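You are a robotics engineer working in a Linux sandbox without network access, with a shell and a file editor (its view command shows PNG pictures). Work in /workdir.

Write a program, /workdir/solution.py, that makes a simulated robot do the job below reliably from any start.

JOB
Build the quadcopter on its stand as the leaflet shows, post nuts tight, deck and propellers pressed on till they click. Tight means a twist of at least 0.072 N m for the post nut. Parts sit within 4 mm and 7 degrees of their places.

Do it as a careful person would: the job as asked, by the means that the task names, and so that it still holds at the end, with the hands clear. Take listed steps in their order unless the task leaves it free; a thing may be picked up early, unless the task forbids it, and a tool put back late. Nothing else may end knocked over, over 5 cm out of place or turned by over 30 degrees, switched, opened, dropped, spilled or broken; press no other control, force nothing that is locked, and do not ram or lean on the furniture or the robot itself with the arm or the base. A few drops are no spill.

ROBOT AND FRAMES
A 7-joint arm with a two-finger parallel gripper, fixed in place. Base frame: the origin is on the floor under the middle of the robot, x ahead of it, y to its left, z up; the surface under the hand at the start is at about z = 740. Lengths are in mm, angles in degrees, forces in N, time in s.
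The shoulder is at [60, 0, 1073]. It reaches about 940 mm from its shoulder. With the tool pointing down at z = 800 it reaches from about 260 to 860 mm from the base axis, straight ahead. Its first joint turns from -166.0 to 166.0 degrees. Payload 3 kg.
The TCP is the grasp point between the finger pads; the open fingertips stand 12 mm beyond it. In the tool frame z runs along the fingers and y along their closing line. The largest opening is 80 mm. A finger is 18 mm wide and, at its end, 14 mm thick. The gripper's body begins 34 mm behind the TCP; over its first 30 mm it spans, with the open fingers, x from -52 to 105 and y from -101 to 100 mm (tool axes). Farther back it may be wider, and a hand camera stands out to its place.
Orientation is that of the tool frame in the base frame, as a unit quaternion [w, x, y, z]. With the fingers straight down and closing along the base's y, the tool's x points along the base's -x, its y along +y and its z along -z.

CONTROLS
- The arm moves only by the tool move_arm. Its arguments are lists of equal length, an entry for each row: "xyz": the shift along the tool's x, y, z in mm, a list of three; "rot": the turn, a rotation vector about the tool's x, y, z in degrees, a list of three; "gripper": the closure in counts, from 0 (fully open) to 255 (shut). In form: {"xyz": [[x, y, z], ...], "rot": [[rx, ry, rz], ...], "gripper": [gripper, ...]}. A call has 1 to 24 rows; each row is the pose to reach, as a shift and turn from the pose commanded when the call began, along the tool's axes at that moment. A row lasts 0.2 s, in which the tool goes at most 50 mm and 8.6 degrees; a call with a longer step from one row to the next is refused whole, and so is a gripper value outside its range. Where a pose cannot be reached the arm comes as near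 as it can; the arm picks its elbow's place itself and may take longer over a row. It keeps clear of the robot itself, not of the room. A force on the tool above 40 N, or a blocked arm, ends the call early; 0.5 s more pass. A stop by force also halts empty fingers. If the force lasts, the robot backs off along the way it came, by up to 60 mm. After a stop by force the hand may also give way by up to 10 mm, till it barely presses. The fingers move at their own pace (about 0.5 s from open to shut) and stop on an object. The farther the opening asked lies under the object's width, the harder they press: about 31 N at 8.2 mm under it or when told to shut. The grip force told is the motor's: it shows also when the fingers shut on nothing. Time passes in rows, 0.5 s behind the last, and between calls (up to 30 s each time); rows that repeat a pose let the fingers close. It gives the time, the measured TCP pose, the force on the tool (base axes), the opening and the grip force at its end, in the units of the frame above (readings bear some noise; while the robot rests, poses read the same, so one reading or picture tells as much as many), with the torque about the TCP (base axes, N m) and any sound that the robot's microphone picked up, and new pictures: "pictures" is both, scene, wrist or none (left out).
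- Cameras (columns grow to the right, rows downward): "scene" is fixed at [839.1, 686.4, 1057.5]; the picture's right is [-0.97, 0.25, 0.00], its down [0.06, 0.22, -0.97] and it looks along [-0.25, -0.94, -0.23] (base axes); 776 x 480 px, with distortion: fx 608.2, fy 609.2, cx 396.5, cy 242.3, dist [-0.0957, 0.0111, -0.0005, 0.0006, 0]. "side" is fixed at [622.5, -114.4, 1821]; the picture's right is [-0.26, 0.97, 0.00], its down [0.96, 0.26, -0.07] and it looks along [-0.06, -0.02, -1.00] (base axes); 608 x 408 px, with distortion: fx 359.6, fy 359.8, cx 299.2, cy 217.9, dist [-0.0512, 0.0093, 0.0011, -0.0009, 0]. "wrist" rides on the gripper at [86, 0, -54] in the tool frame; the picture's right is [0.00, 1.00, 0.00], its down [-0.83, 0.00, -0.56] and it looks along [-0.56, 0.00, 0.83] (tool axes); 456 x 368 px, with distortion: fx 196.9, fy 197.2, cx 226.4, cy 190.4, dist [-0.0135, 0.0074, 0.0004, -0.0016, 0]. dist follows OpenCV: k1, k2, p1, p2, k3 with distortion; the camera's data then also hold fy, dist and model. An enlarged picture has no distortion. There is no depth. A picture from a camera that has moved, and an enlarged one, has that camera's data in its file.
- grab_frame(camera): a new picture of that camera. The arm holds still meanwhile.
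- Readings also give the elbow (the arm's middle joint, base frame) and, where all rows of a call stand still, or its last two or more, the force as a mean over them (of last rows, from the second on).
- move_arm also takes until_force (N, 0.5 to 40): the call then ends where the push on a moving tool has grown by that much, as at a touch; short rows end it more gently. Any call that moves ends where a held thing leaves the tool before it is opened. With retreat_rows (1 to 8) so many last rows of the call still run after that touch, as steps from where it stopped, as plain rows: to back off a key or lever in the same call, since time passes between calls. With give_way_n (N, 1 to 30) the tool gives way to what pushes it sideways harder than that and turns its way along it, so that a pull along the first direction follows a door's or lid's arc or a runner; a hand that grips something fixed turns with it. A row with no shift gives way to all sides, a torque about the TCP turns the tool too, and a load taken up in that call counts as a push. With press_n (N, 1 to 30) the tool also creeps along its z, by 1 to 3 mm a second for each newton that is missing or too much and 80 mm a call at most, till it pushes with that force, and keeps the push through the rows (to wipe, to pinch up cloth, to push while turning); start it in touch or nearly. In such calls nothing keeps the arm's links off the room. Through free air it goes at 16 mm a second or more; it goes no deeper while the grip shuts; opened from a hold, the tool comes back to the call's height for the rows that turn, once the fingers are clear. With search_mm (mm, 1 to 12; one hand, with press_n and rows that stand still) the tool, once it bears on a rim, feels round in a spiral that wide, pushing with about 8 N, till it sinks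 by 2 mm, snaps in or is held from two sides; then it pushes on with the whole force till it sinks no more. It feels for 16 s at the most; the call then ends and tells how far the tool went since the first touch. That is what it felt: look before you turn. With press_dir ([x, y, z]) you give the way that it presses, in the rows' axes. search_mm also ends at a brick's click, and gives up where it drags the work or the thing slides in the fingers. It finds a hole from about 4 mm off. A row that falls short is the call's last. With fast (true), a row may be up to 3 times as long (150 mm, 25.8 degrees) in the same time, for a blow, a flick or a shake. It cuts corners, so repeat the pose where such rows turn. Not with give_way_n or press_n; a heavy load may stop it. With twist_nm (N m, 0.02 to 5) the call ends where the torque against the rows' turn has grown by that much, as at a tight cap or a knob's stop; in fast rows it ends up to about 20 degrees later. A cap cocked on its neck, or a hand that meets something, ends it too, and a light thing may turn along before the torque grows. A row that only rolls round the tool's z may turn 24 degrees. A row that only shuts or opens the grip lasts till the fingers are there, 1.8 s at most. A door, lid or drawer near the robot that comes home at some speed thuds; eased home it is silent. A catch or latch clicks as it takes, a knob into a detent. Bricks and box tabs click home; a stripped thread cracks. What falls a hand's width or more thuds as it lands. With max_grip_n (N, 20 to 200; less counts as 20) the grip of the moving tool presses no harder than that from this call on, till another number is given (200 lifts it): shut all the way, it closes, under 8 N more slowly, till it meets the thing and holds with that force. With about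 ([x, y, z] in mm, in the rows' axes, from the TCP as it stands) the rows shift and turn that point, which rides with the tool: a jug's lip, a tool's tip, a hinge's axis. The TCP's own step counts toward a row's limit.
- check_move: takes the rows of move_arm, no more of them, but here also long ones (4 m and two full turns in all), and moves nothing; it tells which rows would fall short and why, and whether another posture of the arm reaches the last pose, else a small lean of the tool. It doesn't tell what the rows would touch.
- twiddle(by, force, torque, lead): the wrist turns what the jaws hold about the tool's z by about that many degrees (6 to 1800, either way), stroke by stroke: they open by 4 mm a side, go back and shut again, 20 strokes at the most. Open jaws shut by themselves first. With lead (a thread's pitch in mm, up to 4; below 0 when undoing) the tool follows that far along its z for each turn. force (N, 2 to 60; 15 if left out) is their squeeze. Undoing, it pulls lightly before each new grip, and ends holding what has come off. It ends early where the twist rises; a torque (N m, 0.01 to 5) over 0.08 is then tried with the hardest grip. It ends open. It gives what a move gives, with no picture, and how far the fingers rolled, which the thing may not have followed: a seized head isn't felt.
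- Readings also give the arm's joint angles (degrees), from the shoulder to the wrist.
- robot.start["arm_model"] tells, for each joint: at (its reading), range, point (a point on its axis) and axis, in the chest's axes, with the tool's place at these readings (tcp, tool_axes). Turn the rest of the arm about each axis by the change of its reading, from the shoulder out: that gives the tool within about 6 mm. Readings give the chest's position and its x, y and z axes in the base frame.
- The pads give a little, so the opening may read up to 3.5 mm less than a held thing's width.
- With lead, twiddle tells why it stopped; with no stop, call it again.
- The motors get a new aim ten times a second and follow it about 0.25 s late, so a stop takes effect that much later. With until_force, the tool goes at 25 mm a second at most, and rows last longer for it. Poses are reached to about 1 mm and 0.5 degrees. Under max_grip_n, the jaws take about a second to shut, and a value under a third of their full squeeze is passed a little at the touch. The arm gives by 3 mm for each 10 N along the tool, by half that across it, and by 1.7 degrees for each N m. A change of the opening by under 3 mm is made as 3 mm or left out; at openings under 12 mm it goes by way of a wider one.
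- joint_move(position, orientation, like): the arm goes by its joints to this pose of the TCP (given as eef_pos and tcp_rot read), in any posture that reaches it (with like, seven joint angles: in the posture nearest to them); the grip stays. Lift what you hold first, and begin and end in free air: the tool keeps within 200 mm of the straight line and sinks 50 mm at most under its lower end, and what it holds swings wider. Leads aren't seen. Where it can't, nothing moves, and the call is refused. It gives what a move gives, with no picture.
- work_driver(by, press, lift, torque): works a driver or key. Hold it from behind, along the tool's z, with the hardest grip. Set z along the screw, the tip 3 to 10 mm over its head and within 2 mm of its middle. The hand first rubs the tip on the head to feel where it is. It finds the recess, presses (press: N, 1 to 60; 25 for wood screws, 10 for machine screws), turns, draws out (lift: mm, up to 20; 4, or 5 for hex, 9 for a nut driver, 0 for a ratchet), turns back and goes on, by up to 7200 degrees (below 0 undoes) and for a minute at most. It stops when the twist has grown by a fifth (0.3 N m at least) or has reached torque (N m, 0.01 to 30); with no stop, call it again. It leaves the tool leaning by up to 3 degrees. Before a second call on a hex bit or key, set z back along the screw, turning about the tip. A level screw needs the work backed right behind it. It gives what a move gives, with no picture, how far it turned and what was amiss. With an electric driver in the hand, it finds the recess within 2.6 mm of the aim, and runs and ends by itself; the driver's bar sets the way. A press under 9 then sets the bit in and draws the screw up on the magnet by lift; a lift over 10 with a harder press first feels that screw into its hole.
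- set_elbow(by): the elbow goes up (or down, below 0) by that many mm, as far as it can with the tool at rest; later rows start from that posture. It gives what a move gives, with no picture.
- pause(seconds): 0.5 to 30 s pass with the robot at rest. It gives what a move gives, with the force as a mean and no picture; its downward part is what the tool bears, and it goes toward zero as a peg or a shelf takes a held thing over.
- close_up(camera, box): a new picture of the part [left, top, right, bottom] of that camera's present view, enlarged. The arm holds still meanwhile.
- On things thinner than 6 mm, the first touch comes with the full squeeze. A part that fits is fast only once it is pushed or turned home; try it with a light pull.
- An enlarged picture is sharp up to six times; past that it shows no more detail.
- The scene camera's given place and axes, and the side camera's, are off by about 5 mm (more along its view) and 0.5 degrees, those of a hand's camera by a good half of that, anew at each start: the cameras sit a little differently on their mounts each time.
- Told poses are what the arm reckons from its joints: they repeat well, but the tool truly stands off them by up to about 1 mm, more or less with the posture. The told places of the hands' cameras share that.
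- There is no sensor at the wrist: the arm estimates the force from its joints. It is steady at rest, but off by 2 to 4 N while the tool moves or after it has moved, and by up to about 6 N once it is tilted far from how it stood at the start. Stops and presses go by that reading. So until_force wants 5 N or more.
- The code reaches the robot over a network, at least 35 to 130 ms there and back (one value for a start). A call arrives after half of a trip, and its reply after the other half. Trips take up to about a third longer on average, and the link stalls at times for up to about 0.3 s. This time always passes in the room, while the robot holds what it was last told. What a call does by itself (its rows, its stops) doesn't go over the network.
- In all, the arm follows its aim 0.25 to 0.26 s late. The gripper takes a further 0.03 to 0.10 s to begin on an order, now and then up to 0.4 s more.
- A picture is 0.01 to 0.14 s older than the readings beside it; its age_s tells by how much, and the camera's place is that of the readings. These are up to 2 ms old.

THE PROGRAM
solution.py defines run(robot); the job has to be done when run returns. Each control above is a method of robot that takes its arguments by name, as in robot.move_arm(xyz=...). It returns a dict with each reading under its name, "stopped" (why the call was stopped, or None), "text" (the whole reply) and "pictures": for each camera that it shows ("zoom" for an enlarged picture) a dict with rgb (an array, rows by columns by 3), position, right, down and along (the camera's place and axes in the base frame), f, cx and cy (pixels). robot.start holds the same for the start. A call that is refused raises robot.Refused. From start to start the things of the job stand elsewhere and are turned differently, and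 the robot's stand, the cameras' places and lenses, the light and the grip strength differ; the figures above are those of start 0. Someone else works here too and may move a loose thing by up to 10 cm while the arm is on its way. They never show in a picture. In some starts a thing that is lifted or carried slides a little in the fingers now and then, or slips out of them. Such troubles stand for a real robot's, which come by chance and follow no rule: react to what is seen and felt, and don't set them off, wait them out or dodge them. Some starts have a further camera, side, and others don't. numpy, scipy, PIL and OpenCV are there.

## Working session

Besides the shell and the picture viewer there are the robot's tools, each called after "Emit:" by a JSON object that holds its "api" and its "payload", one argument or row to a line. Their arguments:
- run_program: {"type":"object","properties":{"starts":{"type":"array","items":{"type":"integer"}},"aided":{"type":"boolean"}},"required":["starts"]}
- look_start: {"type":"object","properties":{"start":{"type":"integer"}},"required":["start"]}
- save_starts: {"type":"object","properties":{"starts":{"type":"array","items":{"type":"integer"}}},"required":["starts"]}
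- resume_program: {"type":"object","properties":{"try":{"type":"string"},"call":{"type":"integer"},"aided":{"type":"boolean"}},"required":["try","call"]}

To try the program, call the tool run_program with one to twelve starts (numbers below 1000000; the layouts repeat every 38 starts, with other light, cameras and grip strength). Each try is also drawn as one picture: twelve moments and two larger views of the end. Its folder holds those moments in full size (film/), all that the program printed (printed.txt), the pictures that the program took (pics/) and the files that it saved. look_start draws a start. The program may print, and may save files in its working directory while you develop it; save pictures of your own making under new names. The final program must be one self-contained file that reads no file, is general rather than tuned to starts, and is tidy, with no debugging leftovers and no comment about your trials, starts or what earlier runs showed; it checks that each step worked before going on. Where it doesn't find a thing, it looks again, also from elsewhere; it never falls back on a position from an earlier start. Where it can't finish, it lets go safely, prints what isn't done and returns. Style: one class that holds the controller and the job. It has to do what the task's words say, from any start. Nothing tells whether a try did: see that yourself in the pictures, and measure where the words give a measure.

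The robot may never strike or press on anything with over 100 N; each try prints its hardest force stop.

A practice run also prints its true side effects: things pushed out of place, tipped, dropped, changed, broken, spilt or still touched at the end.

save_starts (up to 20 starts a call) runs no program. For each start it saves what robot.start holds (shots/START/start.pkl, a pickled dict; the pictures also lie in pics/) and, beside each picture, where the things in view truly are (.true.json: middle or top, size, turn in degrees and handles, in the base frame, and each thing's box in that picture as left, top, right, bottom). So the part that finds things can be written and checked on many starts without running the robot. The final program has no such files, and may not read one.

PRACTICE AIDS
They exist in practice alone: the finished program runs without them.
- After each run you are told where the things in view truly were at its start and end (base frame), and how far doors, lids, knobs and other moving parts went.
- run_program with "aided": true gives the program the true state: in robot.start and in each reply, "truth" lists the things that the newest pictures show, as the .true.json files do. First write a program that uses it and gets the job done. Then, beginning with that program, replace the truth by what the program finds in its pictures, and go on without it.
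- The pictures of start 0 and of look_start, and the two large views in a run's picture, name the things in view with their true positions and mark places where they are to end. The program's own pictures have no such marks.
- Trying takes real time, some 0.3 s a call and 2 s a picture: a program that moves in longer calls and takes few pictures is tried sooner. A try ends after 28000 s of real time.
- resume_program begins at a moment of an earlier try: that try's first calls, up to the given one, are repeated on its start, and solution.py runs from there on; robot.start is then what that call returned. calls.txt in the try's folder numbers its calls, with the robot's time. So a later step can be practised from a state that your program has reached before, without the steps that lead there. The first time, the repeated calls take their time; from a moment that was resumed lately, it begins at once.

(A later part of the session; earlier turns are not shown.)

View /tmp/a.png

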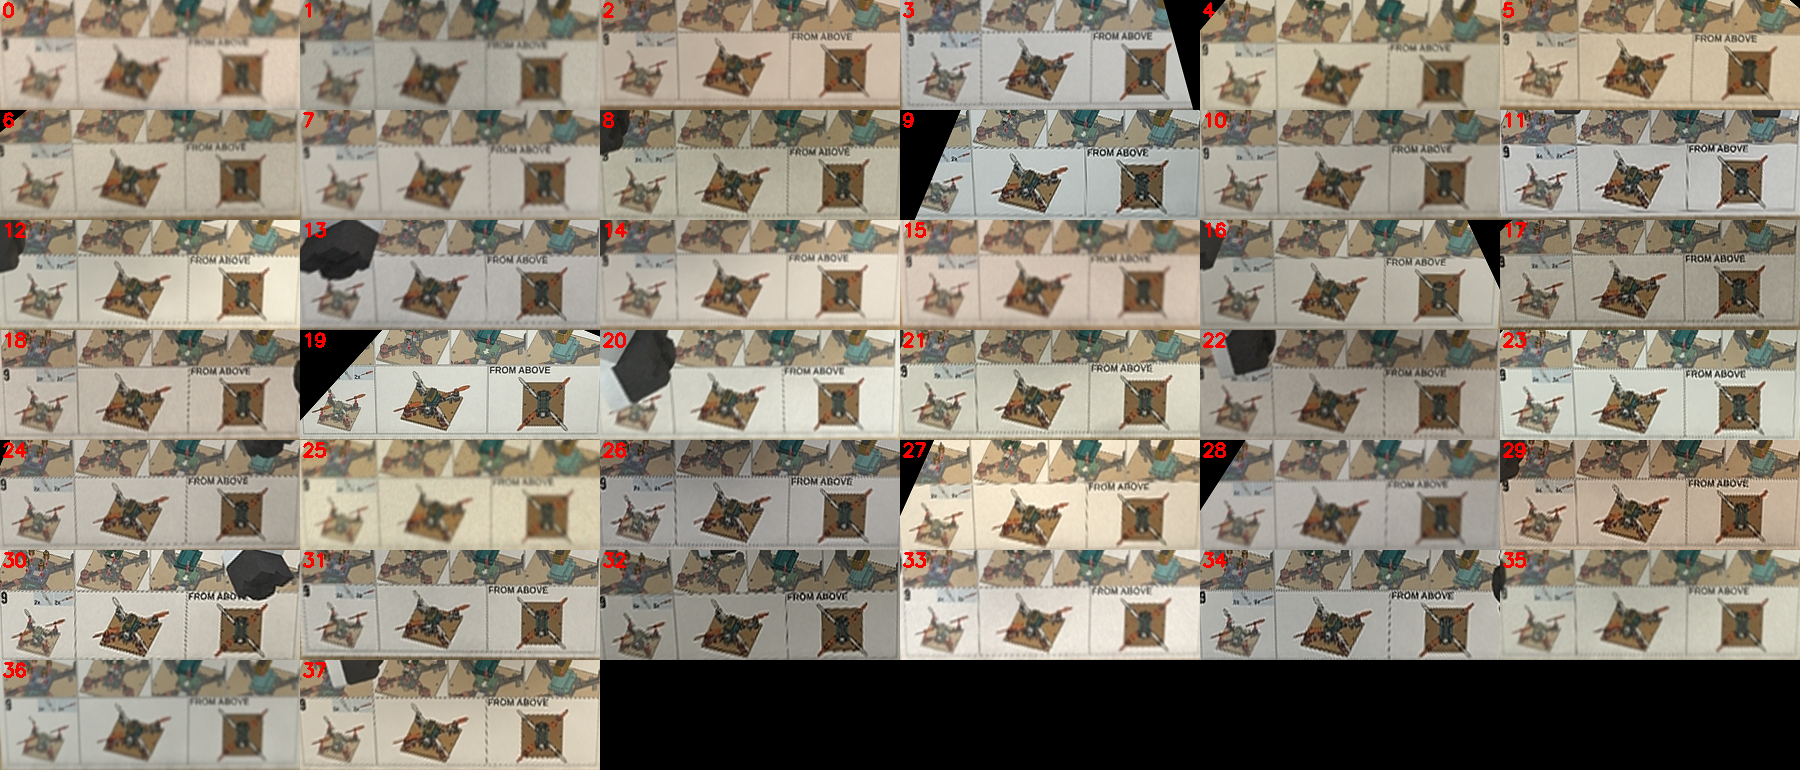

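Emit:
{"api": "run_program", "payload": {
  "starts": [142,143,144,145,146,147,148,149,150,151,152,153]
}}

```text
start 142: the program ran to its end; ended at 2076 s after 1156 calls; force stops 0; side effects: none; picture: runs/030_start142/film.png
truly, at the start (base frame, mm): frame plate middle [367.0, 643.0, 757.0], turned 141.0 degrees; red motor arm middle [302.0, 422.0, 755.0], turned -43.0 degrees; red motor arm middle [323.0, 527.0, 755.0], turned 139.0 degrees; black motor arm middle [179.0, 412.0, 755.0], turned -9.0 degrees; black motor arm middle [447.0, 487.0, 755.0], turned -122.0 degrees; power board middle [638.0, 227.0, 752.0], turned -50.0 degrees; autopilot board middle [715.0, 163.0, 753.0], turned 59.0 degrees; flight camera middle [526.0, 470.0, 751.0], turned 129.0 degrees; small battery middle [844.0, 142.0, 753.0], turned 113.0 degrees; post nut middle [688.0, 318.0, 747.0], turned -122.0 degrees; post nut middle [478.0, 107.0, 747.0], turned 13.0 degrees; post nut middle [568.0, 430.0, 747.0], turned -31.0 degrees; post nut middle [645.0, 361.0, 747.0], turned 109.0 degrees; battery deck middle [548.0, 180.0, 748.0], turned 165.0 degrees; orange propeller middle [423.0, 193.0, 747.0], turned -41.0 degrees; white propeller middle [612.0, 83.0, 747.0], turned -160.0 degrees
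truly, at the end (base frame, mm): frame plate middle [476.0, 314.0, 770.0], turned -45.0 degrees; red motor arm middle [476.0, 246.0, 779.0], turned -90.0 degrees; red motor arm middle [409.0, 314.0, 779.0], turned -180.0 degrees; black motor arm middle [544.0, 314.0, 779.0], turned 0.0 degrees; black motor arm middle [476.0, 382.0, 779.0], turned 90.0 degrees; power board middle [476.0, 314.0, 771.0], turned 45.0 degrees; autopilot board middle [476.0, 314.0, 790.0], turned -45.0 degrees; flight camera middle [439.0, 276.0, 774.0], turned -45.0 degrees; small battery middle [476.0, 314.0, 812.0], turned 135.0 degrees; post nut middle [448.0, 314.0, 785.0], turned 133.0 degrees; post nut middle [505.0, 314.0, 785.0], turned -93.0 degrees; post nut middle [476.0, 285.0, 785.0], turned 47.0 degrees; post nut middle [476.0, 342.0, 785.0], turned -95.0 degrees; battery deck middle [476.0, 314.0, 803.0], turned 135.0 degrees; orange propeller middle [363.0, 314.0, 794.0], turned 1.0 degrees; white propeller middle [476.0, 201.0, 794.0], turned 90.0 degrees
Trying again: the red arm has moved
The quadcopter is built.

start 143: the program ran to its end; ended at 1984 s after 1098 calls; force stops 0; side effects: none; picture: runs/030_start143/film.png
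truly, at the start (base frame, mm): frame plate middle [801.0, -173.0, 749.0], turned -115.0 degrees; red motor arm middle [544.0, -115.0, 755.0], turned -77.0 degrees; red motor arm middle [467.0, 65.0, 755.0], turned 71.0 degrees; black motor arm middle [566.0, 48.0, 755.0], turned 46.0 degrees; black motor arm middle [683.0, -74.0, 755.0], turned 5.0 degrees; power board middle [322.0, -399.0, 752.0], turned -140.0 degrees; autopilot board middle [268.0, -453.0, 753.0], turned -43.0 degrees; flight camera middle [413.0, -474.0, 751.0], turned -136.0 degrees; small battery middle [343.0, -678.0, 753.0], turned 137.0 degrees; post nut middle [129.0, -327.0, 747.0], turned -89.0 degrees; post nut middle [421.0, -62.0, 747.0], turned -96.0 degrees; post nut middle [460.0, -408.0, 747.0], turned 150.0 degrees; post nut middle [349.0, -65.0, 747.0], turned -110.0 degrees; battery deck middle [230.0, -548.0, 748.0], turned -174.0 degrees; orange propeller middle [268.0, -167.0, 747.0], turned -144.0 degrees; white propeller middle [105.0, -384.0, 747.0], turned 135.0 degrees
truly, at the end (base frame, mm): frame plate middle [420.0, -229.0, 770.0], turned -135.0 degrees; red motor arm middle [420.0, -161.0, 779.0], turned 90.0 degrees; red motor arm middle [352.0, -229.0, 779.0], turned 180.0 degrees; black motor arm middle [420.0, -296.0, 779.0], turned -90.0 degrees; black motor arm middle [487.0, -229.0, 779.0], turned 0.0 degrees; power board middle [420.0, -229.0, 771.0], turned 135.0 degrees; autopilot board middle [420.0, -229.0, 790.0], turned -135.0 degrees; flight camera middle [383.0, -192.0, 774.0], turned -135.0 degrees; small battery middle [420.0, -228.0, 812.0], turned -136.0 degrees; post nut middle [448.0, -229.0, 785.0], turned 172.0 degrees; post nut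 middle [392.0, -229.0, 785.0], turned 155.0 degrees; post nut middle [420.0, -201.0, 785.0], turned 173.0 degrees; post nut middle [420.0, -257.0, 785.0], turned 149.0 degrees; battery deck middle [420.0, -229.0, 803.0], turned -135.0 degrees; orange propeller middle [420.0, -115.0, 794.0], turned -90.0 degrees; white propeller middle [307.0, -229.0, 794.0], turned -180.0 degrees
Trying again: the red arm has moved
The quadcopter is built.

start 144: the program ran to its end; ended at 2086 s after 1165 calls; force stops 0; side effects: none; picture: runs/030_start144/film.png
truly, at the start (base frame, mm): frame plate middle [145.0, 852.0, 757.0], turned -63.0 degrees; red motor arm middle [-41.0, 626.0, 755.0], turned 62.0 degrees; red motor arm middle [39.0, 753.0, 755.0], turned -1.0 degrees; black motor arm middle [158.0, 664.0, 755.0], turned 179.0 degrees; black motor arm middle [366.0, 655.0, 755.0], turned 123.0 degrees; power board middle [432.0, 431.0, 752.0], turned -44.0 degrees; autopilot board middle [486.0, 367.0, 753.0], turned 41.0 degrees; flight camera middle [476.0, 503.0, 751.0], turned -78.0 degrees; small battery middle [424.0, 573.0, 753.0], turned 149.0 degrees; post nut middle [53.0, 584.0, 747.0], turned -124.0 degrees; post nut middle [630.0, 496.0, 747.0], turned -120.0 degrees; post nut middle [304.0, 317.0, 747.0], turned 27.0 degrees; post nut middle [333.0, 400.0, 747.0], turned -167.0 degrees; battery deck middle [574.0, 352.0, 748.0], turned 140.0 degrees; orange propeller middle [246.0, 295.0, 747.0], turned -35.0 degrees; white propeller middle [407.0, 193.0, 747.0], turned -65.0 degrees
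truly, at the end (base frame, mm): frame plate middle [264.0, 526.0, 770.0], turned -45.0 degrees; red motor arm middle [263.0, 458.0, 779.0], turned -90.0 degrees; red motor arm middle [195.0, 526.0, 779.0], turned -180.0 degrees; black motor arm middle [263.0, 594.0, 779.0], turned 90.0 degrees; black motor arm middle [331.0, 526.0, 779.0], turned 0.0 degrees; power board middle [264.0, 526.0, 771.0], turned 45.0 degrees; autopilot board middle [264.0, 526.0, 790.0], turned -45.0 degrees; flight camera middle [227.0, 489.0, 774.0], turned -45.0 degrees; small battery middle [263.0, 526.0, 812.0], turned 135.0 degrees; post nut middle [264.0, 498.0, 785.0], turned 37.0 degrees; post nut middle [235.0, 526.0, 785.0], turned -97.0 degrees; post nut middle [292.0, 526.0, 785.0], turned -11.0 degrees; post nut middle [264.0, 554.0, 785.0], turned -81.0 degrees; battery deck middle [264.0, 526.0, 803.0], turned -45.0 degrees; orange propeller middle [150.0, 526.0, 794.0], turned 180.0 degrees; white propeller middle [264.0, 413.0, 794.0], turned -90.0 degrees
Trying again: the lying nut has moved
Trying again: the nut has slid in the fingers
The quadcopter is built.

start 145: the program ran to its end; ended at 2248 s after 1246 calls; force stops 0; side effects: none; picture: runs/030_start145/film.png
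truly, at the start (base frame, mm): frame plate middle [649.0, 494.0, 749.0], turned 10.0 degrees; red motor arm middle [387.0, 492.0, 755.0], turned -87.0 degrees; red motor arm middle [326.0, 508.0, 755.0], turned 90.0 degrees; black motor arm middle [447.0, 386.0, 755.0], turned -13.0 degrees; black motor arm middle [462.0, 500.0, 755.0], turned -80.0 degrees; power board middle [519.0, 58.0, 752.0], turned -103.0 degrees; autopilot board middle [516.0, -44.0, 753.0], turned -7.0 degrees; flight camera middle [613.0, -65.0, 751.0], turned 138.0 degrees; small battery middle [648.0, 266.0, 753.0], turned 106.0 degrees; post nut middle [300.0, 324.0, 747.0], turned 140.0 degrees; post nut middle [383.0, 123.0, 747.0], turned -22.0 degrees; post nut middle [669.0, -81.0, 747.0], turned 37.0 degrees; post nut middle [601.0, 165.0, 747.0], turned -111.0 degrees; battery deck middle [468.0, -130.0, 748.0], turned -103.0 degrees; orange propeller middle [444.0, -8.0, 747.0], turned -97.0 degrees; white propeller middle [345.0, 2.0, 747.0], turned 74.0 degrees
truly, at the end (base frame, mm): frame plate middle [458.0, 235.0, 770.0], turned -90.0 degrees; red motor arm middle [410.0, 284.0, 779.0], turned 135.0 degrees; red motor arm middle [410.0, 188.0, 779.0], turned -135.0 degrees; black motor arm middle [507.0, 284.0, 779.0], turned 45.0 degrees; black motor arm middle [506.0, 188.0, 779.0], turned -45.0 degrees; power board middle [459.0, 236.0, 771.0], turned -180.0 degrees; autopilot board middle [459.0, 236.0, 790.0], turned -90.0 degrees; flight camera middle [406.0, 236.0, 774.0], turned -90.0 degrees; small battery middle [458.0, 235.0, 812.0], turned -90.0 degrees; post nut middle [478.0, 255.0, 785.0], turned -96.0 degrees; post nut middle [438.0, 256.0, 785.0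], turned 103.0 degrees; post nut middle [438.0, 216.0, 785.0], turned 53.0 degrees; post nut middle [478.0, 215.0, 785.0], turned -127.0 degrees; battery deck middle [458.0, 235.0, 803.0], turned -90.0 degrees; orange propeller middle [538.0, 156.0, 794.0], turned 135.0 degrees; white propeller middle [378.0, 156.0, 794.0], turned 45.0 degrees
Trying again: the battery slipped out of the fingers
The quadcopter is built.

start 146: the program ran to its end; ended at 2467 s after 1326 calls; force stops 0; side effects: none; picture: runs/030_start146/film.png
truly, at the start (base frame, mm): frame plate middle [578.0, 600.0, 759.0], turned 0.0 degrees; red motor arm middle [632.0, 700.0, 755.0], turned -175.0 degrees; red motor arm middle [370.0, 530.0, 755.0], turned 87.0 degrees; black motor arm middle [303.0, 633.0, 755.0], turned -69.0 degrees; black motor arm middle [429.0, 665.0, 755.0], turned 144.0 degrees; power board middle [518.0, 145.0, 752.0], turned -92.0 degrees; autopilot board middle [510.0, 56.0, 753.0], turned 2.0 degrees; flight camera middle [302.0, 186.0, 751.0], turned -95.0 degrees; small battery middle [551.0, -48.0, 753.0], turned -83.0 degrees; post nut middle [331.0, 391.0, 747.0], turned 136.0 degrees; post nut middle [470.0, 222.0, 747.0], turned -166.0 degrees; post nut middle [532.0, 198.0, 747.0], turned -171.0 degrees; post nut middle [468.0, 458.0, 747.0], turned -159.0 degrees; battery deck middle [688.0, 71.0, 748.0], turned 15.0 degrees; orange propeller middle [351.0, -10.0, 747.0], turned -88.0 degrees; white propeller middle [297.0, 47.0, 747.0], turned 75.0 degrees
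truly, at the end (base frame, mm): frame plate middle [459.0, 335.0, 770.0], turned -90.0 degrees; red motor arm middle [410.0, 384.0, 779.0], turned 135.0 degrees; red motor arm middle [410.0, 287.0, 779.0], turned -135.0 degrees; black motor arm middle [506.0, 288.0, 779.0], turned -45.0 degrees; black motor arm middle [506.0, 383.0, 779.0], turned 45.0 degrees; power board middle [459.0, 336.0, 771.0], turned -180.0 degrees; autopilot board middle [459.0, 336.0, 790.0], turned -90.0 degrees; flight camera middle [406.0, 336.0, 774.0], turned -90.0 degrees; small battery middle [566.0, 124.0, 753.0], turned 114.0 degrees; post nut middle [479.0, 355.0, 785.0], turned -141.0 degrees; post nut middle [439.0, 315.0, 785.0], turned -37.0 degrees; post nut middle [439.0, 355.0, 785.0], turned 50.0 degrees; post nut middle [479.0, 315.0, 785.0], turned -129.0 degrees; battery deck middle [459.0, 335.0, 803.0], turned 90.0 degrees; orange propeller middle [351.0, -10.0, 747.0], turned -88.0 degrees; white propeller middle [297.0, 47.0, 747.0], turned 75.0 degrees
Trying again: the lying nut slipped out of the fingers
Trying again: the battery slipped out of the fingers
Trying again: the battery slipped out of the fingers
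Trying again: the fingers met something beside the battery
Trying again: no battery is to be seen
Trying again: no battery is to be seen
Trying again: no battery is to be seen
Trying again: no battery is to be seen
Trying again: no battery is to be seen
Giving up: the battery could not be fitted
Not fitted: 1 x battery, 2 x white propeller, 2 x orange propeller

start 147: the program ran to its end; ended at 2056 s after 1101 calls; force stops 0; side effects: none; picture: runs/030_start147/film.png
truly, at the start (base frame, mm): frame plate middle [645.0, 518.0, 755.0], turned -86.0 degrees; red motor arm middle [428.0, 529.0, 755.0], turned 146.0 degrees; red motor arm middle [335.0, 415.0, 755.0], turned -43.0 degrees; black motor arm middle [324.0, 618.0, 755.0], turned 0.0 degrees; black motor arm middle [616.0, 368.0, 755.0], turned -77.0 degrees; power board middle [508.0, 48.0, 752.0], turned -91.0 degrees; autopilot board middle [516.0, -41.0, 753.0], turned 5.0 degrees; flight camera middle [349.0, 87.0, 751.0], turned 70.0 degrees; small battery middle [629.0, -59.0, 753.0], turned 39.0 degrees; post nut middle [549.0, 108.0, 747.0], turned 137.0 degrees; post nut middle [339.0, -137.0, 747.0], turned -100.0 degrees; post nut middle [573.0, 260.0, 747.0], turned -75.0 degrees; post nut middle [425.0, 375.0, 747.0], turned 15.0 degrees; battery deck middle [572.0, -149.0, 748.0], turned -91.0 degrees; orange propeller middle [610.0, 209.0, 747.0], turned 88.0 degrees; white propeller middle [358.0, -20.0, 747.0], turned -94.0 degrees
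truly, at the end (base frame, mm): frame plate middle [458.0, 235.0, 770.0], turned -90.0 degrees; red motor arm middle [410.0, 188.0, 779.0], turned -135.0 degrees; red motor arm middle [410.0, 284.0, 779.0], turned 135.0 degrees; black motor arm middle [506.0, 188.0, 779.0], turned -45.0 degrees; black motor arm middle [506.0, 283.0, 779.0], turned 45.0 degrees; power board middle [458.0, 236.0, 771.0], turned -90.0 degrees; autopilot board middle [458.0, 236.0, 790.0], turned -90.0 degrees; flight camera middle [406.0, 235.0, 774.0], turned -90.0 degrees; small battery middle [458.0, 236.0, 812.0], turned -90.0 degrees; post nut middle [438.0, 215.0, 785.0], turned -148.0 degrees; post nut middle [438.0, 255.0, 785.0], turned -128.0 degrees; post nut middle [478.0, 255.0, 785.0], turned -100.0 degrees; post nut middle [478.0, 215.0, 785.0], turned 176.0 degrees; battery deck middle [458.0, 235.0, 803.0], turned 90.0 degrees; orange propeller middle [378.0, 316.0, 794.0], turned 136.0 degrees; white propeller middle [378.0, 156.0, 794.0], turned 45.0 degrees
The quadcopter is built.

start 148: the program ran to its end; ended at 2398 s after 1315 calls; force stops 0; side effects: none; picture: runs/030_start148/film.png
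truly, at the start (base frame, mm): frame plate middle [134.0, 789.0, 758.0], turned -112.0 degrees; red motor arm middle [87.0, 533.0, 755.0], turned 37.0 degrees; red motor arm middle [-10.0, 633.0, 755.0], turned 120.0 degrees; black motor arm middle [58.0, 718.0, 755.0], turned -54.0 degrees; black motor arm middle [353.0, 573.0, 755.0], turned 124.0 degrees; power board middle [406.0, 392.0, 752.0], turned -51.0 degrees; autopilot board middle [458.0, 338.0, 753.0], turned 45.0 degrees; flight camera middle [594.0, 456.0, 751.0], turned 84.0 degrees; small battery middle [593.0, 342.0, 753.0], turned 165.0 degrees; post nut middle [244.0, 234.0, 747.0], turned 179.0 degrees; post nut middle [161.0, 398.0, 747.0], turned -125.0 degrees; post nut middle [82.0, 443.0, 747.0], turned 106.0 degrees; post nut middle [306.0, 224.0, 747.0], turned -29.0 degrees; battery deck middle [521.0, 270.0, 748.0], turned -42.0 degrees; orange propeller middle [305.0, 373.0, 747.0], turned 50.0 degrees; white propeller middle [378.0, 86.0, 747.0], turned 98.0 degrees
truly, at the end (base frame, mm): frame plate middle [229.0, 491.0, 770.0], turned -45.0 degrees; red motor arm middle [229.0, 423.0, 779.0], turned -90.0 degrees; red motor arm middle [161.0, 491.0, 779.0], turned -180.0 degrees; black motor arm middle [297.0, 491.0, 779.0], turned 0.0 degrees; black motor arm middle [228.0, 558.0, 779.0], turned 90.0 degrees; power board middle [228.0, 491.0, 771.0], turned -135.0 degrees; autopilot board middle [229.0, 491.0, 790.0], turned -45.0 degrees; flight camera middle [192.0, 454.0, 774.0], turned -45.0 degrees; small battery middle [228.0, 490.0, 812.0], turned 135.0 degrees; post nut middle [229.0, 462.0, 785.0], turned -47.0 degrees; post nut middle [229.0, 519.0, 785.0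], turned -172.0 degrees; post nut middle [257.0, 491.0, 785.0], turned -172.0 degrees; post nut middle [200.0, 491.0, 785.0], turned -50.0 degrees; battery deck middle [229.0, 491.0, 803.0], turned -45.0 degrees; orange propeller middle [116.0, 491.0, 794.0], turned -179.0 degrees; white propeller middle [228.0, 604.0, 794.0], turned 90.0 degrees
Trying again: the red arm has slid in the fingers
Trying again: the battery slipped out of the fingers
The quadcopter is built.

start 149: the program ran to its end; ended at 1545 s after 708 calls; force stops 0; side effects: none; picture: runs/030_start149/film.png
truly, at the start (base frame, mm): frame plate middle [570.0, 438.0, 749.0], turned -122.0 degrees; red motor arm middle [297.0, 374.0, 755.0], turned -94.0 degrees; red motor arm middle [348.0, 498.0, 755.0], turned 144.0 degrees; black motor arm middle [496.0, 575.0, 755.0], turned 172.0 degrees; black motor arm middle [647.0, 598.0, 755.0], turned -133.0 degrees; power board middle [513.0, 100.0, 752.0], turned -90.0 degrees; autopilot board middle [509.0, 20.0, 753.0], turned -1.0 degrees; flight camera middle [646.0, 127.0, 751.0], turned -177.0 degrees; small battery middle [688.0, -95.0, 753.0], turned 176.0 degrees; post nut middle [568.0, 164.0, 747.0], turned -174.0 degrees; post nut middle [615.0, 209.0, 747.0], turned -141.0 degrees; post nut middle [521.0, 176.0, 749.0], turned -41.0 degrees; post nut middle [509.0, -73.0, 747.0], turned 120.0 degrees; battery deck middle [655.0, 14.0, 748.0], turned 168.0 degrees; orange propeller middle [337.0, 138.0, 747.0], turned 150.0 degrees; white propeller middle [320.0, -32.0, 747.0], turned -108.0 degrees
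truly, at the end (base frame, mm): frame plate middle [459.0, 284.0, 770.0], turned -90.0 degrees; red motor arm middle [410.0, 236.0, 779.0], turned -135.0 degrees; red motor arm middle [410.0, 332.0, 779.0], turned 135.0 degrees; black motor arm middle [506.0, 332.0, 779.0], turned 45.0 degrees; black motor arm middle [507.0, 237.0, 779.0], turned -45.0 degrees; power board middle [459.0, 285.0, 771.0], turned -180.0 degrees; autopilot board middle [509.0, 20.0, 753.0], turned -1.0 degrees; flight camera middle [646.0, 127.0, 751.0], turned -177.0 degrees; small battery middle [688.0, -95.0, 753.0], turned 176.0 degrees; post nut middle [439.0, 304.0, 785.0], turned -91.0 degrees; post nut middle [479.0, 304.0, 785.0], turned -124.0 degrees; post nut middle [439.0, 264.0, 785.0], turned 180.0 degrees; post nut middle [479.0, 264.0, 785.0], turned -126.0 degrees; battery deck middle [655.0, 14.0, 748.0], turned 168.0 degrees; orange propeller middle [337.0, 138.0, 747.0], turned 150.0 degrees; white propeller middle [320.0, -32.0, 747.0], turned -108.0 degrees
Trying again: no place to look from
Trying again: no place to look from
Trying again: no place to look from
Trying again: no place to look from
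Trying again: no place to look from
Trying again: no place to look from
Trying again: no place to look from
Trying again: no place to look from
Giving up: the camera could not be fitted
Not fitted: 1 x camera, 1 x autopilot, 1 x deck, 1 x battery, 2 x white propeller, 2 x orange propeller

start 150: the program ran to its end; ended at 2141 s after 1180 calls; force stops 0; side effects: none; picture: runs/030_start150/film.png
truly, at the start (base frame, mm): frame plate middle [217.0, 677.0, 754.0], turned 150.0 degrees; red motor arm middle [-35.0, 545.0, 755.0], turned 146.0 degrees; red motor arm middle [136.0, 422.0, 755.0], turned 139.0 degrees; black motor arm middle [-55.0, 658.0, 755.0], turned 136.0 degrees; black motor arm middle [97.0, 729.0, 755.0], turned 142.0 degrees; power board middle [396.0, 403.0, 752.0], turned -56.0 degrees; autopilot board middle [453.0, 346.0, 753.0], turned 43.0 degrees; flight camera middle [291.0, 623.0, 751.0], turned 23.0 degrees; small battery middle [628.0, 485.0, 753.0], turned -89.0 degrees; post nut middle [375.0, 500.0, 747.0], turned 103.0 degrees; post nut middle [510.0, 387.0, 747.0], turned 58.0 degrees; post nut middle [211.0, 348.0, 749.0], turned -121.0 degrees; post nut middle [498.0, 437.0, 747.0], turned -144.0 degrees; battery deck middle [592.0, 334.0, 748.0], turned -30.0 degrees; orange propeller middle [297.0, 339.0, 747.0], turned -122.0 degrees; white propeller middle [368.0, 191.0, 747.0], turned -65.0 degrees
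truly, at the end (base frame, mm): frame plate middle [228.0, 490.0, 770.0], turned -45.0 degrees; red motor arm middle [228.0, 423.0, 779.0], turned -90.0 degrees; red motor arm middle [160.0, 490.0, 779.0], turned -180.0 degrees; black motor arm middle [296.0, 491.0, 779.0], turned 0.0 degrees; black motor arm middle [228.0, 558.0, 779.0], turned 90.0 degrees; power board middle [228.0, 491.0, 771.0], turned -135.0 degrees; autopilot board middle [228.0, 491.0, 790.0], turned -45.0 degrees; flight camera middle [192.0, 453.0, 774.0], turned -45.0 degrees; small battery middle [228.0, 490.0, 812.0], turned -46.0 degrees; post nut middle [200.0, 490.0, 785.0], turned -82.0 degrees; post nut middle [228.0, 519.0, 785.0], turned -54.0 degrees; post nut middle [228.0, 462.0, 785.0], turned 19.0 degrees; post nut middle [256.0, 490.0, 785.0], turned -82.0 degrees; battery deck middle [228.0, 490.0, 803.0], turned -45.0 degrees; orange propeller middle [114.0, 490.0, 794.0], turned 0.0 degrees; white propeller middle [228.0, 378.0, 794.0], turned -90.0 degrees
The quadcopter is built.

start 151: the program ran to its end; ended at 2117 s after 1190 calls; force stops 3, the hardest at 40 N; side effects: none; picture: runs/030_start151/film.png
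truly, at the start (base frame, mm): frame plate middle [458.0, 402.0, 756.0], turned -12.0 degrees; red motor arm middle [494.0, 532.0, 755.0], turned 22.0 degrees; red motor arm middle [498.0, 634.0, 755.0], turned 24.0 degrees; black motor arm middle [311.0, 265.0, 755.0], turned 100.0 degrees; black motor arm middle [335.0, 491.0, 755.0], turned 121.0 degrees; power board middle [516.0, 99.0, 752.0], turned -86.0 degrees; autopilot board middle [510.0, 23.0, 753.0], turned -8.0 degrees; flight camera middle [647.0, 45.0, 751.0], turned 64.0 degrees; small battery middle [597.0, 207.0, 753.0], turned 155.0 degrees; post nut middle [403.0, -109.0, 747.0], turned -37.0 degrees; post nut middle [446.0, 167.0, 747.0], turned -98.0 degrees; post nut middle [368.0, 101.0, 747.0], turned 137.0 degrees; post nut middle [367.0, 154.0, 747.0], turned 128.0 degrees; battery deck middle [553.0, -97.0, 748.0], turned 92.0 degrees; orange propeller middle [582.0, 72.0, 747.0], turned 94.0 degrees; white propeller middle [302.0, 79.0, 747.0], turned 104.0 degrees
truly, at the end (base frame, mm): frame plate middle [458.0, 285.0, 770.0], turned -90.0 degrees; red motor arm middle [410.0, 333.0, 779.0], turned 135.0 degrees; red motor arm middle [410.0, 237.0, 779.0], turned -135.0 degrees; black motor arm middle [506.0, 238.0, 779.0], turned -45.0 degrees; black motor arm middle [506.0, 334.0, 779.0], turned 46.0 degrees; power board middle [458.0, 286.0, 771.0], turned 180.0 degrees; autopilot board middle [459.0, 286.0, 790.0], turned -90.0 degrees; flight camera middle [406.0, 286.0, 774.0], turned -90.0 degrees; small battery middle [458.0, 286.0, 812.0], turned 90.0 degrees; post nut middle [438.0, 305.0, 785.0], turned -61.0 degrees; post nut middle [478.0, 305.0, 785.0], turned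 73.0 degrees; post nut middle [478.0, 265.0, 785.0], turned -87.0 degrees; post nut middle [438.0, 265.0, 785.0], turned 172.0 degrees; battery deck middle [458.0, 285.0, 803.0], turned 90.0 degrees; orange propeller middle [378.0, 365.0, 794.0], turned -45.0 degrees; white propeller middle [538.0, 366.0, 794.0], turned 45.0 degrees
Trying again: the red arm slipped out of the fingers
Trying again: the black arm does not look as it should
The quadcopter is built.

start 152: the program ran to its end; ended at 2222 s after 1240 calls; force stops 1, the hardest at 40 N; side effects: none; picture: runs/030_start152/film.png
truly, at the start (base frame, mm): frame plate middle [934.0, -110.0, 749.0], turned -45.0 degrees; red motor arm middle [806.0, 75.0, 755.0], turned 43.0 degrees; red motor arm middle [604.0, 51.0, 755.0], turned 28.0 degrees; black motor arm middle [755.0, 119.0, 755.0], turned -137.0 degrees; black motor arm middle [727.0, -58.0, 755.0], turned 130.0 degrees; power board middle [478.0, -332.0, 752.0], turned -138.0 degrees; autopilot board middle [404.0, -392.0, 753.0], turned -56.0 degrees; flight camera middle [685.0, -231.0, 751.0], turned -16.0 degrees; small battery middle [436.0, -249.0, 753.0], turned -135.0 degrees; post nut middle [241.0, -345.0, 747.0], turned 19.0 degrees; post nut middle [442.0, -193.0, 747.0], turned 142.0 degrees; post nut middle [428.0, -51.0, 747.0], turned -59.0 degrees; post nut middle [603.0, -266.0, 749.0], turned -73.0 degrees; battery deck middle [352.0, -478.0, 748.0], turned -143.0 degrees; orange propeller middle [245.0, -288.0, 747.0], turned 44.0 degrees; white propeller middle [205.0, -267.0, 747.0], turned -125.0 degrees
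truly, at the end (base frame, mm): frame plate middle [561.0, -158.0, 770.0], turned -135.0 degrees; red motor arm middle [561.0, -90.0, 779.0], turned 90.0 degrees; red motor arm middle [493.0, -157.0, 779.0], turned 180.0 degrees; black motor arm middle [561.0, -226.0, 779.0], turned -90.0 degrees; black motor arm middle [629.0, -158.0, 779.0], turned 0.0 degrees; power board middle [561.0, -158.0, 771.0], turned 135.0 degrees; autopilot board middle [561.0, -158.0, 790.0], turned -135.0 degrees; flight camera middle [524.0, -121.0, 774.0], turned -135.0 degrees; small battery middle [561.0, -158.0, 812.0], turned -136.0 degrees; post nut middle [561.0, -186.0, 785.0], turned 36.0 degrees; post nut middle [561.0, -130.0, 785.0], turned 147.0 degrees; post nut middle [533.0, -158.0, 785.0], turned -91.0 degrees; post nut middle [589.0, -158.0, 785.0], turned 60.0 degrees; battery deck middle [561.0, -158.0, 803.0], turned 45.0 degrees; orange propeller middle [561.0, -271.0, 794.0], turned 84.0 degrees; white propeller middle [674.0, -158.0, 794.0], turned 0.0 degrees
Trying again: the camera slipped out of the fingers
The quadcopter is built.

start 153: the program ran to its end; ended at 2230 s after 1259 calls; force stops 0; side effects: none; picture: runs/030_start153/film.png
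truly, at the start (base frame, mm): frame plate middle [582.0, 570.0, 755.0], turned 66.0 degrees; red motor arm middle [367.0, 367.0, 755.0], turned 32.0 degrees; red motor arm middle [298.0, 532.0, 755.0], turned 93.0 degrees; black motor arm middle [402.0, 493.0, 755.0], turned 75.0 degrees; black motor arm middle [497.0, 430.0, 755.0], turned 118.0 degrees; power board middle [513.0, 50.0, 752.0], turned -90.0 degrees; autopilot board middle [510.0, -44.0, 753.0], turned 1.0 degrees; flight camera middle [625.0, 412.0, 751.0], turned -52.0 degrees; small battery middle [702.0, -12.0, 753.0], turned -6.0 degrees; post nut middle [311.0, -198.0, 747.0], turned -61.0 degrees; post nut middle [344.0, -35.0, 747.0], turned 22.0 degrees; post nut middle [299.0, 289.0, 747.0], turned -163.0 degrees; post nut middle [303.0, 201.0, 747.0], turned 64.0 degrees; battery deck middle [586.0, -139.0, 748.0], turned -96.0 degrees; orange propeller middle [333.0, 76.0, 747.0], turned -179.0 degrees; white propeller middle [289.0, -21.0, 747.0], turned -75.0 degrees
truly, at the end (base frame, mm): frame plate middle [458.0, 235.0, 770.0], turned -90.0 degrees; red motor arm middle [411.0, 188.0, 779.0], turned -135.0 degrees; red motor arm middle [411.0, 284.0, 779.0], turned 135.0 degrees; black motor arm middle [507.0, 187.0, 779.0], turned -45.0 degrees; black motor arm middle [506.0, 283.0, 779.0], turned 45.0 degrees; power board middle [459.0, 235.0, 771.0], turned 180.0 degrees; autopilot board middle [459.0, 235.0, 790.0], turned -90.0 degrees; flight camera middle [406.0, 235.0, 774.0], turned -91.0 degrees; small battery middle [458.0, 236.0, 812.0], turned 90.0 degrees; post nut middle [478.0, 215.0, 785.0], turned 83.0 degrees; post nut middle [479.0, 255.0, 785.0],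 turned -98.0 degrees; post nut middle [438.0, 215.0, 785.0], turned 148.0 degrees; post nut middle [439.0, 255.0, 785.0], turned 4.0 degrees; battery deck middle [458.0, 235.0, 803.0], turned 90.0 degrees; orange propeller middle [379.0, 316.0, 794.0], turned 135.0 degrees; white propeller middle [538.0, 315.0, 794.0], turned 45.0 degrees
Trying again: the red arm does not look as it should
Trying again: the orange propeller has moved
The quadcopter is built.
```

```bash
cd /workdir; tail -32 runs/030_start149/calls.txt | tr '\n' ';'; cat dev/last.py; cat dev/p3.py
```

```text
677 1283.0 s move_arm;678 1284.5 s pause;679 1284.6 s close_up;680 1286.0 s move_arm;681 1287.6 s joint_move;682 1289.2 s joint_move;683 1290.8 s pause;684 1290.8 s close_up;685 1290.9 s close_up;686 1292.3 s move_arm;687 1293.9 s pause;688 1293.9 s close_up;689 1294.0 s close_up;690 1296.2 s move_arm;691 1297.7 s move_arm;692 1356.4 s twiddle;693 1422.9 s twiddle;694 1492.5 s twiddle;695 1511.2 s twiddle;696 1512.4 s move_arm;697 1513.9 s pause;698 1514.0 s close_up;699 1519.6 s move_arm;700 1521.2 s move_arm;701 1524.8 s move_arm;702 1528.3 s move_arm;703 1530.8 s move_arm;704 1534.3 s move_arm;705 1537.8 s move_arm;706 1540.6 s move_arm;707 1544.1 s move_arm;708 1545.5 s move_arm;"""last.py RUN from to [step cols width]: the program's pictures by their order"""
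import sys,glob,cv2,numpy as np
run=sys.argv[1]; a,b=int(sys.argv[2]),int(sys.argv[3]); st,cols,w=[int(x) for x in sys.argv[4:7]] if len(sys.argv)>4 else (1,4,340)
fs=sorted(glob.glob(f'/workdir/runs/{run}/pics/*_zoom.png'),key=lambda f:int(f.split('/')[-1].split('_')[0]))
calls=[l.split() for l in open(f'/workdir/runs/{run}/calls.txt') if 'close_up' in l]
ims=[]
for i in list(range(len(fs)))[a:b or None:st]:
    im=cv2.resize(cv2.imread(fs[i]),(w,w*373//456),interpolation=cv2.INTER_AREA); cv2.putText(im,f'{i} c{calls[i][0]} t{calls[i][1]}',(3,14),0,.45,(0,255,255),1); ims.append(im)
while len(ims)%cols: ims.append(ims[0]*0)
cv2.imwrite('/tmp/a.png',np.vstack([np.hstack(ims[i:i+cols]) for i in range(0,len(ims),cols)])); print(len(fs))
    def overview(self):
        """Pictures from above that cover the bench, from other places each time: enlarged ones, and whole ones."""
        near, wide = [], []
        for x, y in OVERVIEW + next(self.offsets):
            self.look_down(apply(self.stand, (x, y, 0)), 390, [(0, 22), (12, 10), (22, 0), (22, -15), (35, -15)])
            near.append(self.shoot(apply(self.stand, [(x + a, y + b, 0) for a in (-170, 170) for b in (-200, 200)])))
            wide.append(self.shoot())
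        return near, wide

    def sample(self, view, image, height=0.0):
        """An image's values where a picture shows the map's cells at a height; -1 where it does not show them."""
        local = apply(inv(view["told"] @ self.mount) @ self.stand, GRID + (0, 0, height))
        image = np.where(view["masks"]["fingers"], -1, image).astype(np.float32)
        return cv2.remap(image, project(view, local).astype(np.float32), None, cv2.INTER_NEAREST, borderValue=-1)

    def within(self, region, points):
        """Which points lie in a region of the map."""
        cells = np.round((apply(inv(self.stand), points) - GRID[0, 0])[..., :2] / CELL).astype(int)
        cells = np.clip(cells, 0, np.array(region.shape) - 1)
        return region[cells[..., 0], cells[..., 1]]

    def outline(self, view, things, colours=None):
        """Where a picture shows some things, or their pieces of some colours."""
        image = np.zeros(view["smooth"].shape[:2], np.uint8)
        for thing in things:
            local = inv(view["told"] @ self.mount) @ thing["pose"]
            for points, colour in self.models[thing["kind"]]["solids"]:
                points = apply(local, points)
                if points[:, 2].min() > 5 and (colours is None or colour in colours):
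                    cv2.fillConvexPoly(image, cv2.convexHull(project(view, points).astype(np.int32)), 1)
        return image > 0

    def chart(self, views):
        """Map the table and its mats, and find the leaflet: the outline that hides the table from every side."""
        samples = {colour: np.array([self.sample(view, self.mask(view, colour)) for view in views])
                   for colour in ("mat", "green", "table")}
        seen = {colour: values.max(0) for colour, values in samples.items()}
        mat = np.sum(samples["mat"] > 0.5, axis=0) > np.sum(samples["mat"] >= 0, axis=0) / 2
        green = span_of(seen["green"] > 0.5)
        table = span_of((seen["table"] > 0.5) | green)
        mat = rectangle_of(mat & span_of(mat & grown(table, -2), 3000))
        self.regions = {"table": table, "green": green, "mat": mat}
        bare = np.max(list(seen.values()), axis=0)
        covered = np.where(table & (bare >= 0), 1 - 2 * bare, 0).astype(np.float32)
        tries = []
        for yaw in np.arange(-40, 40, 1.5):
            kernel = np.zeros((141, 141), np.float32)
            for out, sign in ((-6, 1), (6, -1)):
                half = 210 + out
                rim = apply(pose(yaw=yaw), [(-90, -half, 0), (out, -half, 0), (out, half, 0), (-90, half, 0)])
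                cv2.polylines(kernel, [np.round(rim[:, 1::-1] / CELL + 70).astype(np.int32)], False, sign, 2)
            score = cv2.filter2D(covered, -1, kernel / np.abs(kernel).sum(), borderType=cv2.BORDER_CONSTANT)
            tries.append((score.max(), *GRID.reshape(-1, 3)[score.argmax()], yaw))
        score, *place = max(tries)
        if score < 0.35:
            raise Setback("the leaflet is not to be seen")
        place = self.fit(self.models["leaflet"], self.stand @ pose(*place), views, (5, 5, 0, 0, 0, 1), (6, 4, 3))[0]
        self.leaflet = {"kind": "leaflet", "pose": place}

    def cloud(self, thing):
        return apply(thing["pose"], self.models[thing["kind"]]["cloud"])

    def take_stock(self, near, wide, kinds):
        """Find the loose parts of some kinds anew: the likeliest ones that do not lie in one another."""
        self.loose = [thing for thing in self.loose if thing["kind"] not in kinds]
        reach = norm(apply(self.stand, GRID)[..., :2] - self.shoulder[:2], axis=2) < 960
        bench, found = grown(self.regions["table"], 4) & reach, []
        for kind, view in itertools.product(kinds, near):
            for score, place in self.spot(kind, view, lambda points: self.within(bench, points),
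                                          COUNTS.get(kind, 1) + 1, [self.leaflet] + self.built):
                if score > 0.35:
                    place, shown = self.fit(self.models[kind], place, [view], (3, 3, 5, 2, 2, 4), (3, 2, 1.5, 1))
                    found.append({"kind": kind, "pose": place, "score": score * shown ** 2, "eye": view["told"][:3, 3]})
        for thing in sorted(found, key=lambda thing: -thing["score"]):
            alike = [other for other in self.loose + self.built if other["kind"] in guises(thing["kind"])]
            if thing["score"] > 0.2 and len(alike) < COUNTS.get(thing["kind"], 1):
                taken = cKDTree(np.vstack([np.zeros((1, 3))] + [self.cloud(other) for other in self.loose])[:, :2])
                if np.mean(taken.query(self.cloud(thing)[:, :2])[0] < 3) < 0.3:
                    T, model = thing["pose"], self.models[thing["kind"]]
                    ray = T[:3, 3] - thing.pop("eye")
                    guesses = [pose(*ray * (self.table + height - T[2, 3]) / ray[2]) @ T for height in (0, 10)]
                    thing["pose"] = self.best_fit(model, guesses, near + wide, (2, 2, 2, 2, 2, 2), (3, 2, 1.5))[0]
                    self.loose.append(thing)

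    def bare(self, view):
        """Where a picture shows the bare table or a mat, and the place on the table behind each pixel."""
        mat, green = self.regions["mat"], self.regions["green"]
        lands = {"mat": grown(mat, 2), "green": grown(green, 2), "table": ~grown(mat, -1) & ~grown(green, -1)}
        pixels = np.indices(view["smooth"].shape[1::-1]).T
        places = self.ground(view, pixels.reshape(-1, 2), self.table).reshape(*pixels.shape[:2], 3)
        bare = sum(self.mask(view, colour) * self.within(land, places) for colour, land in lands.items()) > 0.7
        return grown(grown(bare, 2), -2) if view["f"] > 1.2 * self.wide["f"] else bare, places

    def carve(self, views):
        """Map what else stands on the bench: the space in front of which no picture shows bare table or mat."""
        inner = grown(self.regions["table"], -6)
        on_mat = grown(self.regions["mat"], -1)
        known = self.loose + self.built + [self.leaflet, {"kind": "stand", "pose": self.stand}]
        images = []
        for view in views:
            bare, places = self.bare(view)
            bare |= grown(self.outline(view, known), 3)
            block = grown(self.mask(view, "table") > 0.4, 1) & self.within(on_mat, places)
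            images.append([np.where(self.within(inner, places), free, -1) for free in (bare, bare | block)])
        points, below = [], inner
        for height in (9, 15, 23, 32, 45, 57, 70):
            seen = np.array([self.sample(view, pair[height > 10], height) for view, pair in zip(views, images)])
            sure = np.sum(seen == 0, axis=0) >= (1 if height < 10 else 2)
            below = inner & (seen.max(0) < 1) & (sure | below & (height > 10))
            below = binary_opening(below, np.ones((9, 9) if height > 32 else (2, 2)))
            kept = ~grown(below, -1) | (np.indices(inner.shape).sum(0) % 3 == 0)
            points.append(GRID[below & kept] + (0, 0, height))
        rear = GRID[self.regions["table"]][:, 0].min()
        wall = np.mgrid[rear:rear + 1, -660:660:20, 0:700:20].reshape(3, -1).T
        self.scenery = np.vstack([apply(self.stand, np.vstack(points + [wall])), self.cloud(self.leaflet)])
```

View /workdir/runs/030_start149/film.png

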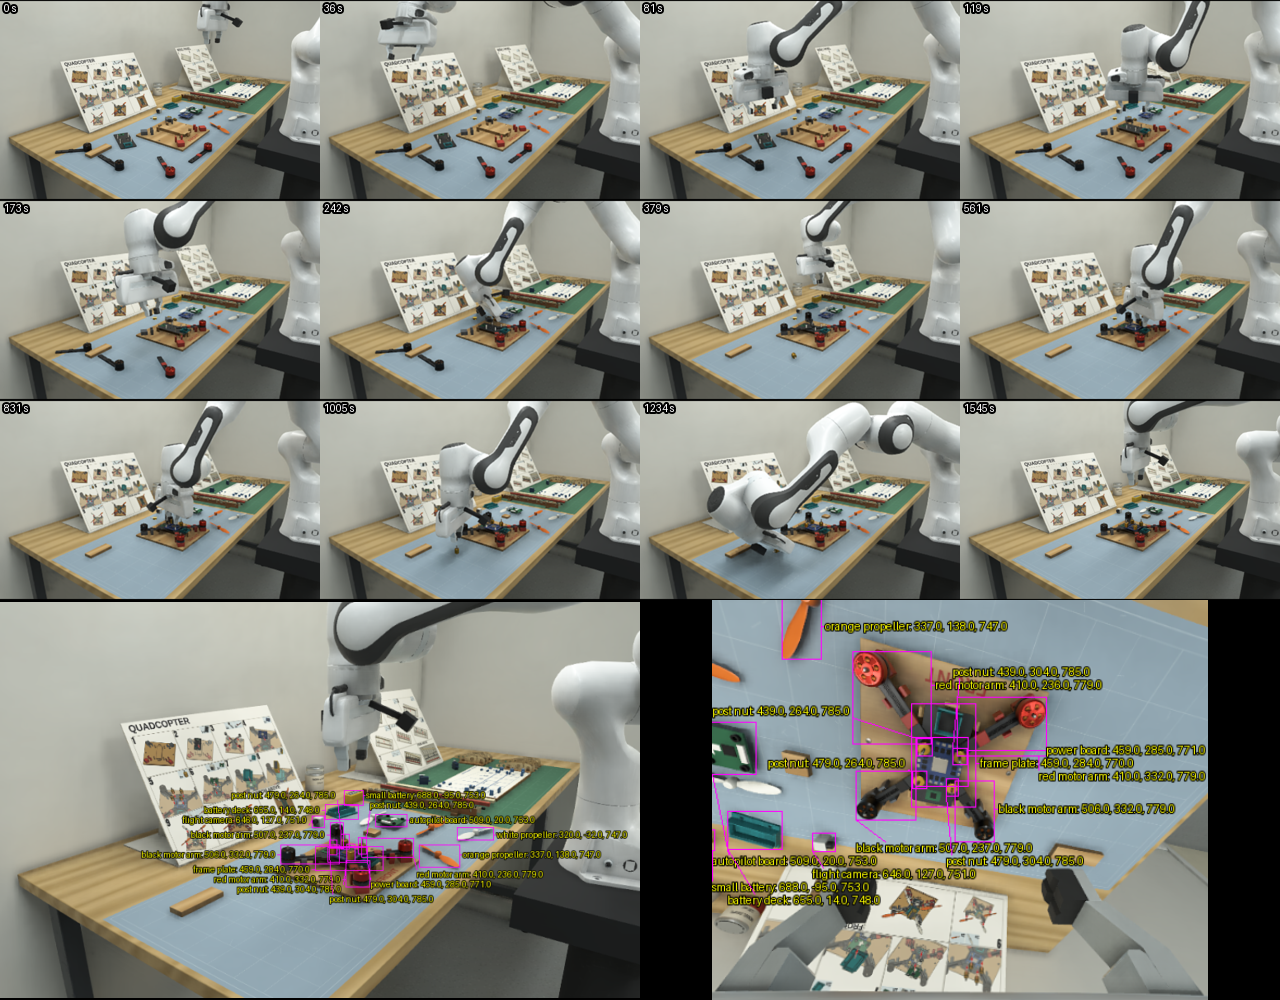

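```bash
cd /workdir; cat dev/replay.py | cut -c1-200; grep -h "REFUSED" runs/0[12]*/log.txt | cut -c1-330 | sed 's/^\[[^]]*\]//' | awk '{k=substr($0,1,60); if(c[k]++<3) print}' | head -12; dev/py dev/last.py 030_start146 -24 0 1 6 300
```

```text
"""offline replay of get_ready on a try's saved pictures"""
from off import *
np.set_printoptions(precision=2,suppress=True,linewidth=200)
class Replay(QuadcopterBuilder):
    def shoot(s,*a,**k):
        v=nth(s,s.run,s.i,s.width); v['reading']=v['tool']; s.tool=v['tool']; s.i+=1
        v['held']=[{**s.held,'pose':s.tool@s.held['pose']}] if s.held else []
        return v
    def travel(s,*a): pass
    def swing(s,*a): pass
    def glide(s,*a,**k): pass
    def look_down(s,*a,**k): pass
def ready(run):
    import os
    n=int(run.split('start')[1]); b=Replay(Fake(n)); b.run=run; b.i=0; f=f'/workdir/runs/{run}/state_ready.pkl'
    if os.path.exists(f): b.__dict__.update(pickle.load(open(f,'rb'))); return b
    b.get_ready(); print('pictures used',b.i,'loose',len(b.loose))
    pickle.dump({k:getattr(b,k) for k in ('stand','table','scenery','regions','leaflet','loose','built','held','mount','gains','opening','eye')},open(f,'wb'))
    return b
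def rel(b,T):
    T=inv(b.stand)@T; return f'{T[:3,3]} yaw {yaw_of(T):.1f} tilt {slant_of(T[:3,2]):.1f}'
 REFUSED joint_move it found no way there; nothing moved from [ 77.2   0.4  10.3 152.1 -25.4  24.9 -99.6] [ 82.2 432.7 883.5] to {'position': [-67.88, 341.65, 900.21], 'orientation': [-0.03, 0.96, 0.25, 0.13], 'like': [113.09, -11.87, 0.0, 161.96, -29.43, 31.54, -71.21]}
 REFUSED joint_move it found no way there; nothing moved from [ 77.2   0.4  10.3 152.1 -25.4  24.9 -99.6] [ 82.2 432.7 883.5] to {'position': [-67.88, 341.65, 900.21], 'orientation': [-0.03, 0.96, 0.25, 0.13], 'like': [113.09, -11.87, 0.0, 161.96, -29.43, 31.54, -71.21]}
 REFUSED joint_move it found no way there; nothing moved from [ 77.2   0.4  10.3 152.1 -25.4  24.9 -99.6] [ 82.2 432.7 883.5] to {'position': [-67.88, 341.65, 900.21], 'orientation': [-0.03, 0.96, 0.25, 0.13], 'like': [113.09, -11.87, 0.0, 161.96, -29.43, 31.54, -71.21]}
352
```

Emit:
{"api": "save_starts", "payload": {
  "starts": [146,149,152]
}}

```text
shots/146: start.pkl, pics/000_scene.true.json, pics/000_wrist.true.json, pics/000_side.true.json
shots/149: start.pkl, pics/000_scene.true.json, pics/000_wrist.true.json, pics/000_side.true.json
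shots/152: start.pkl, pics/000_scene.true.json, pics/000_wrist.true.json, pics/000_side.true.json
```

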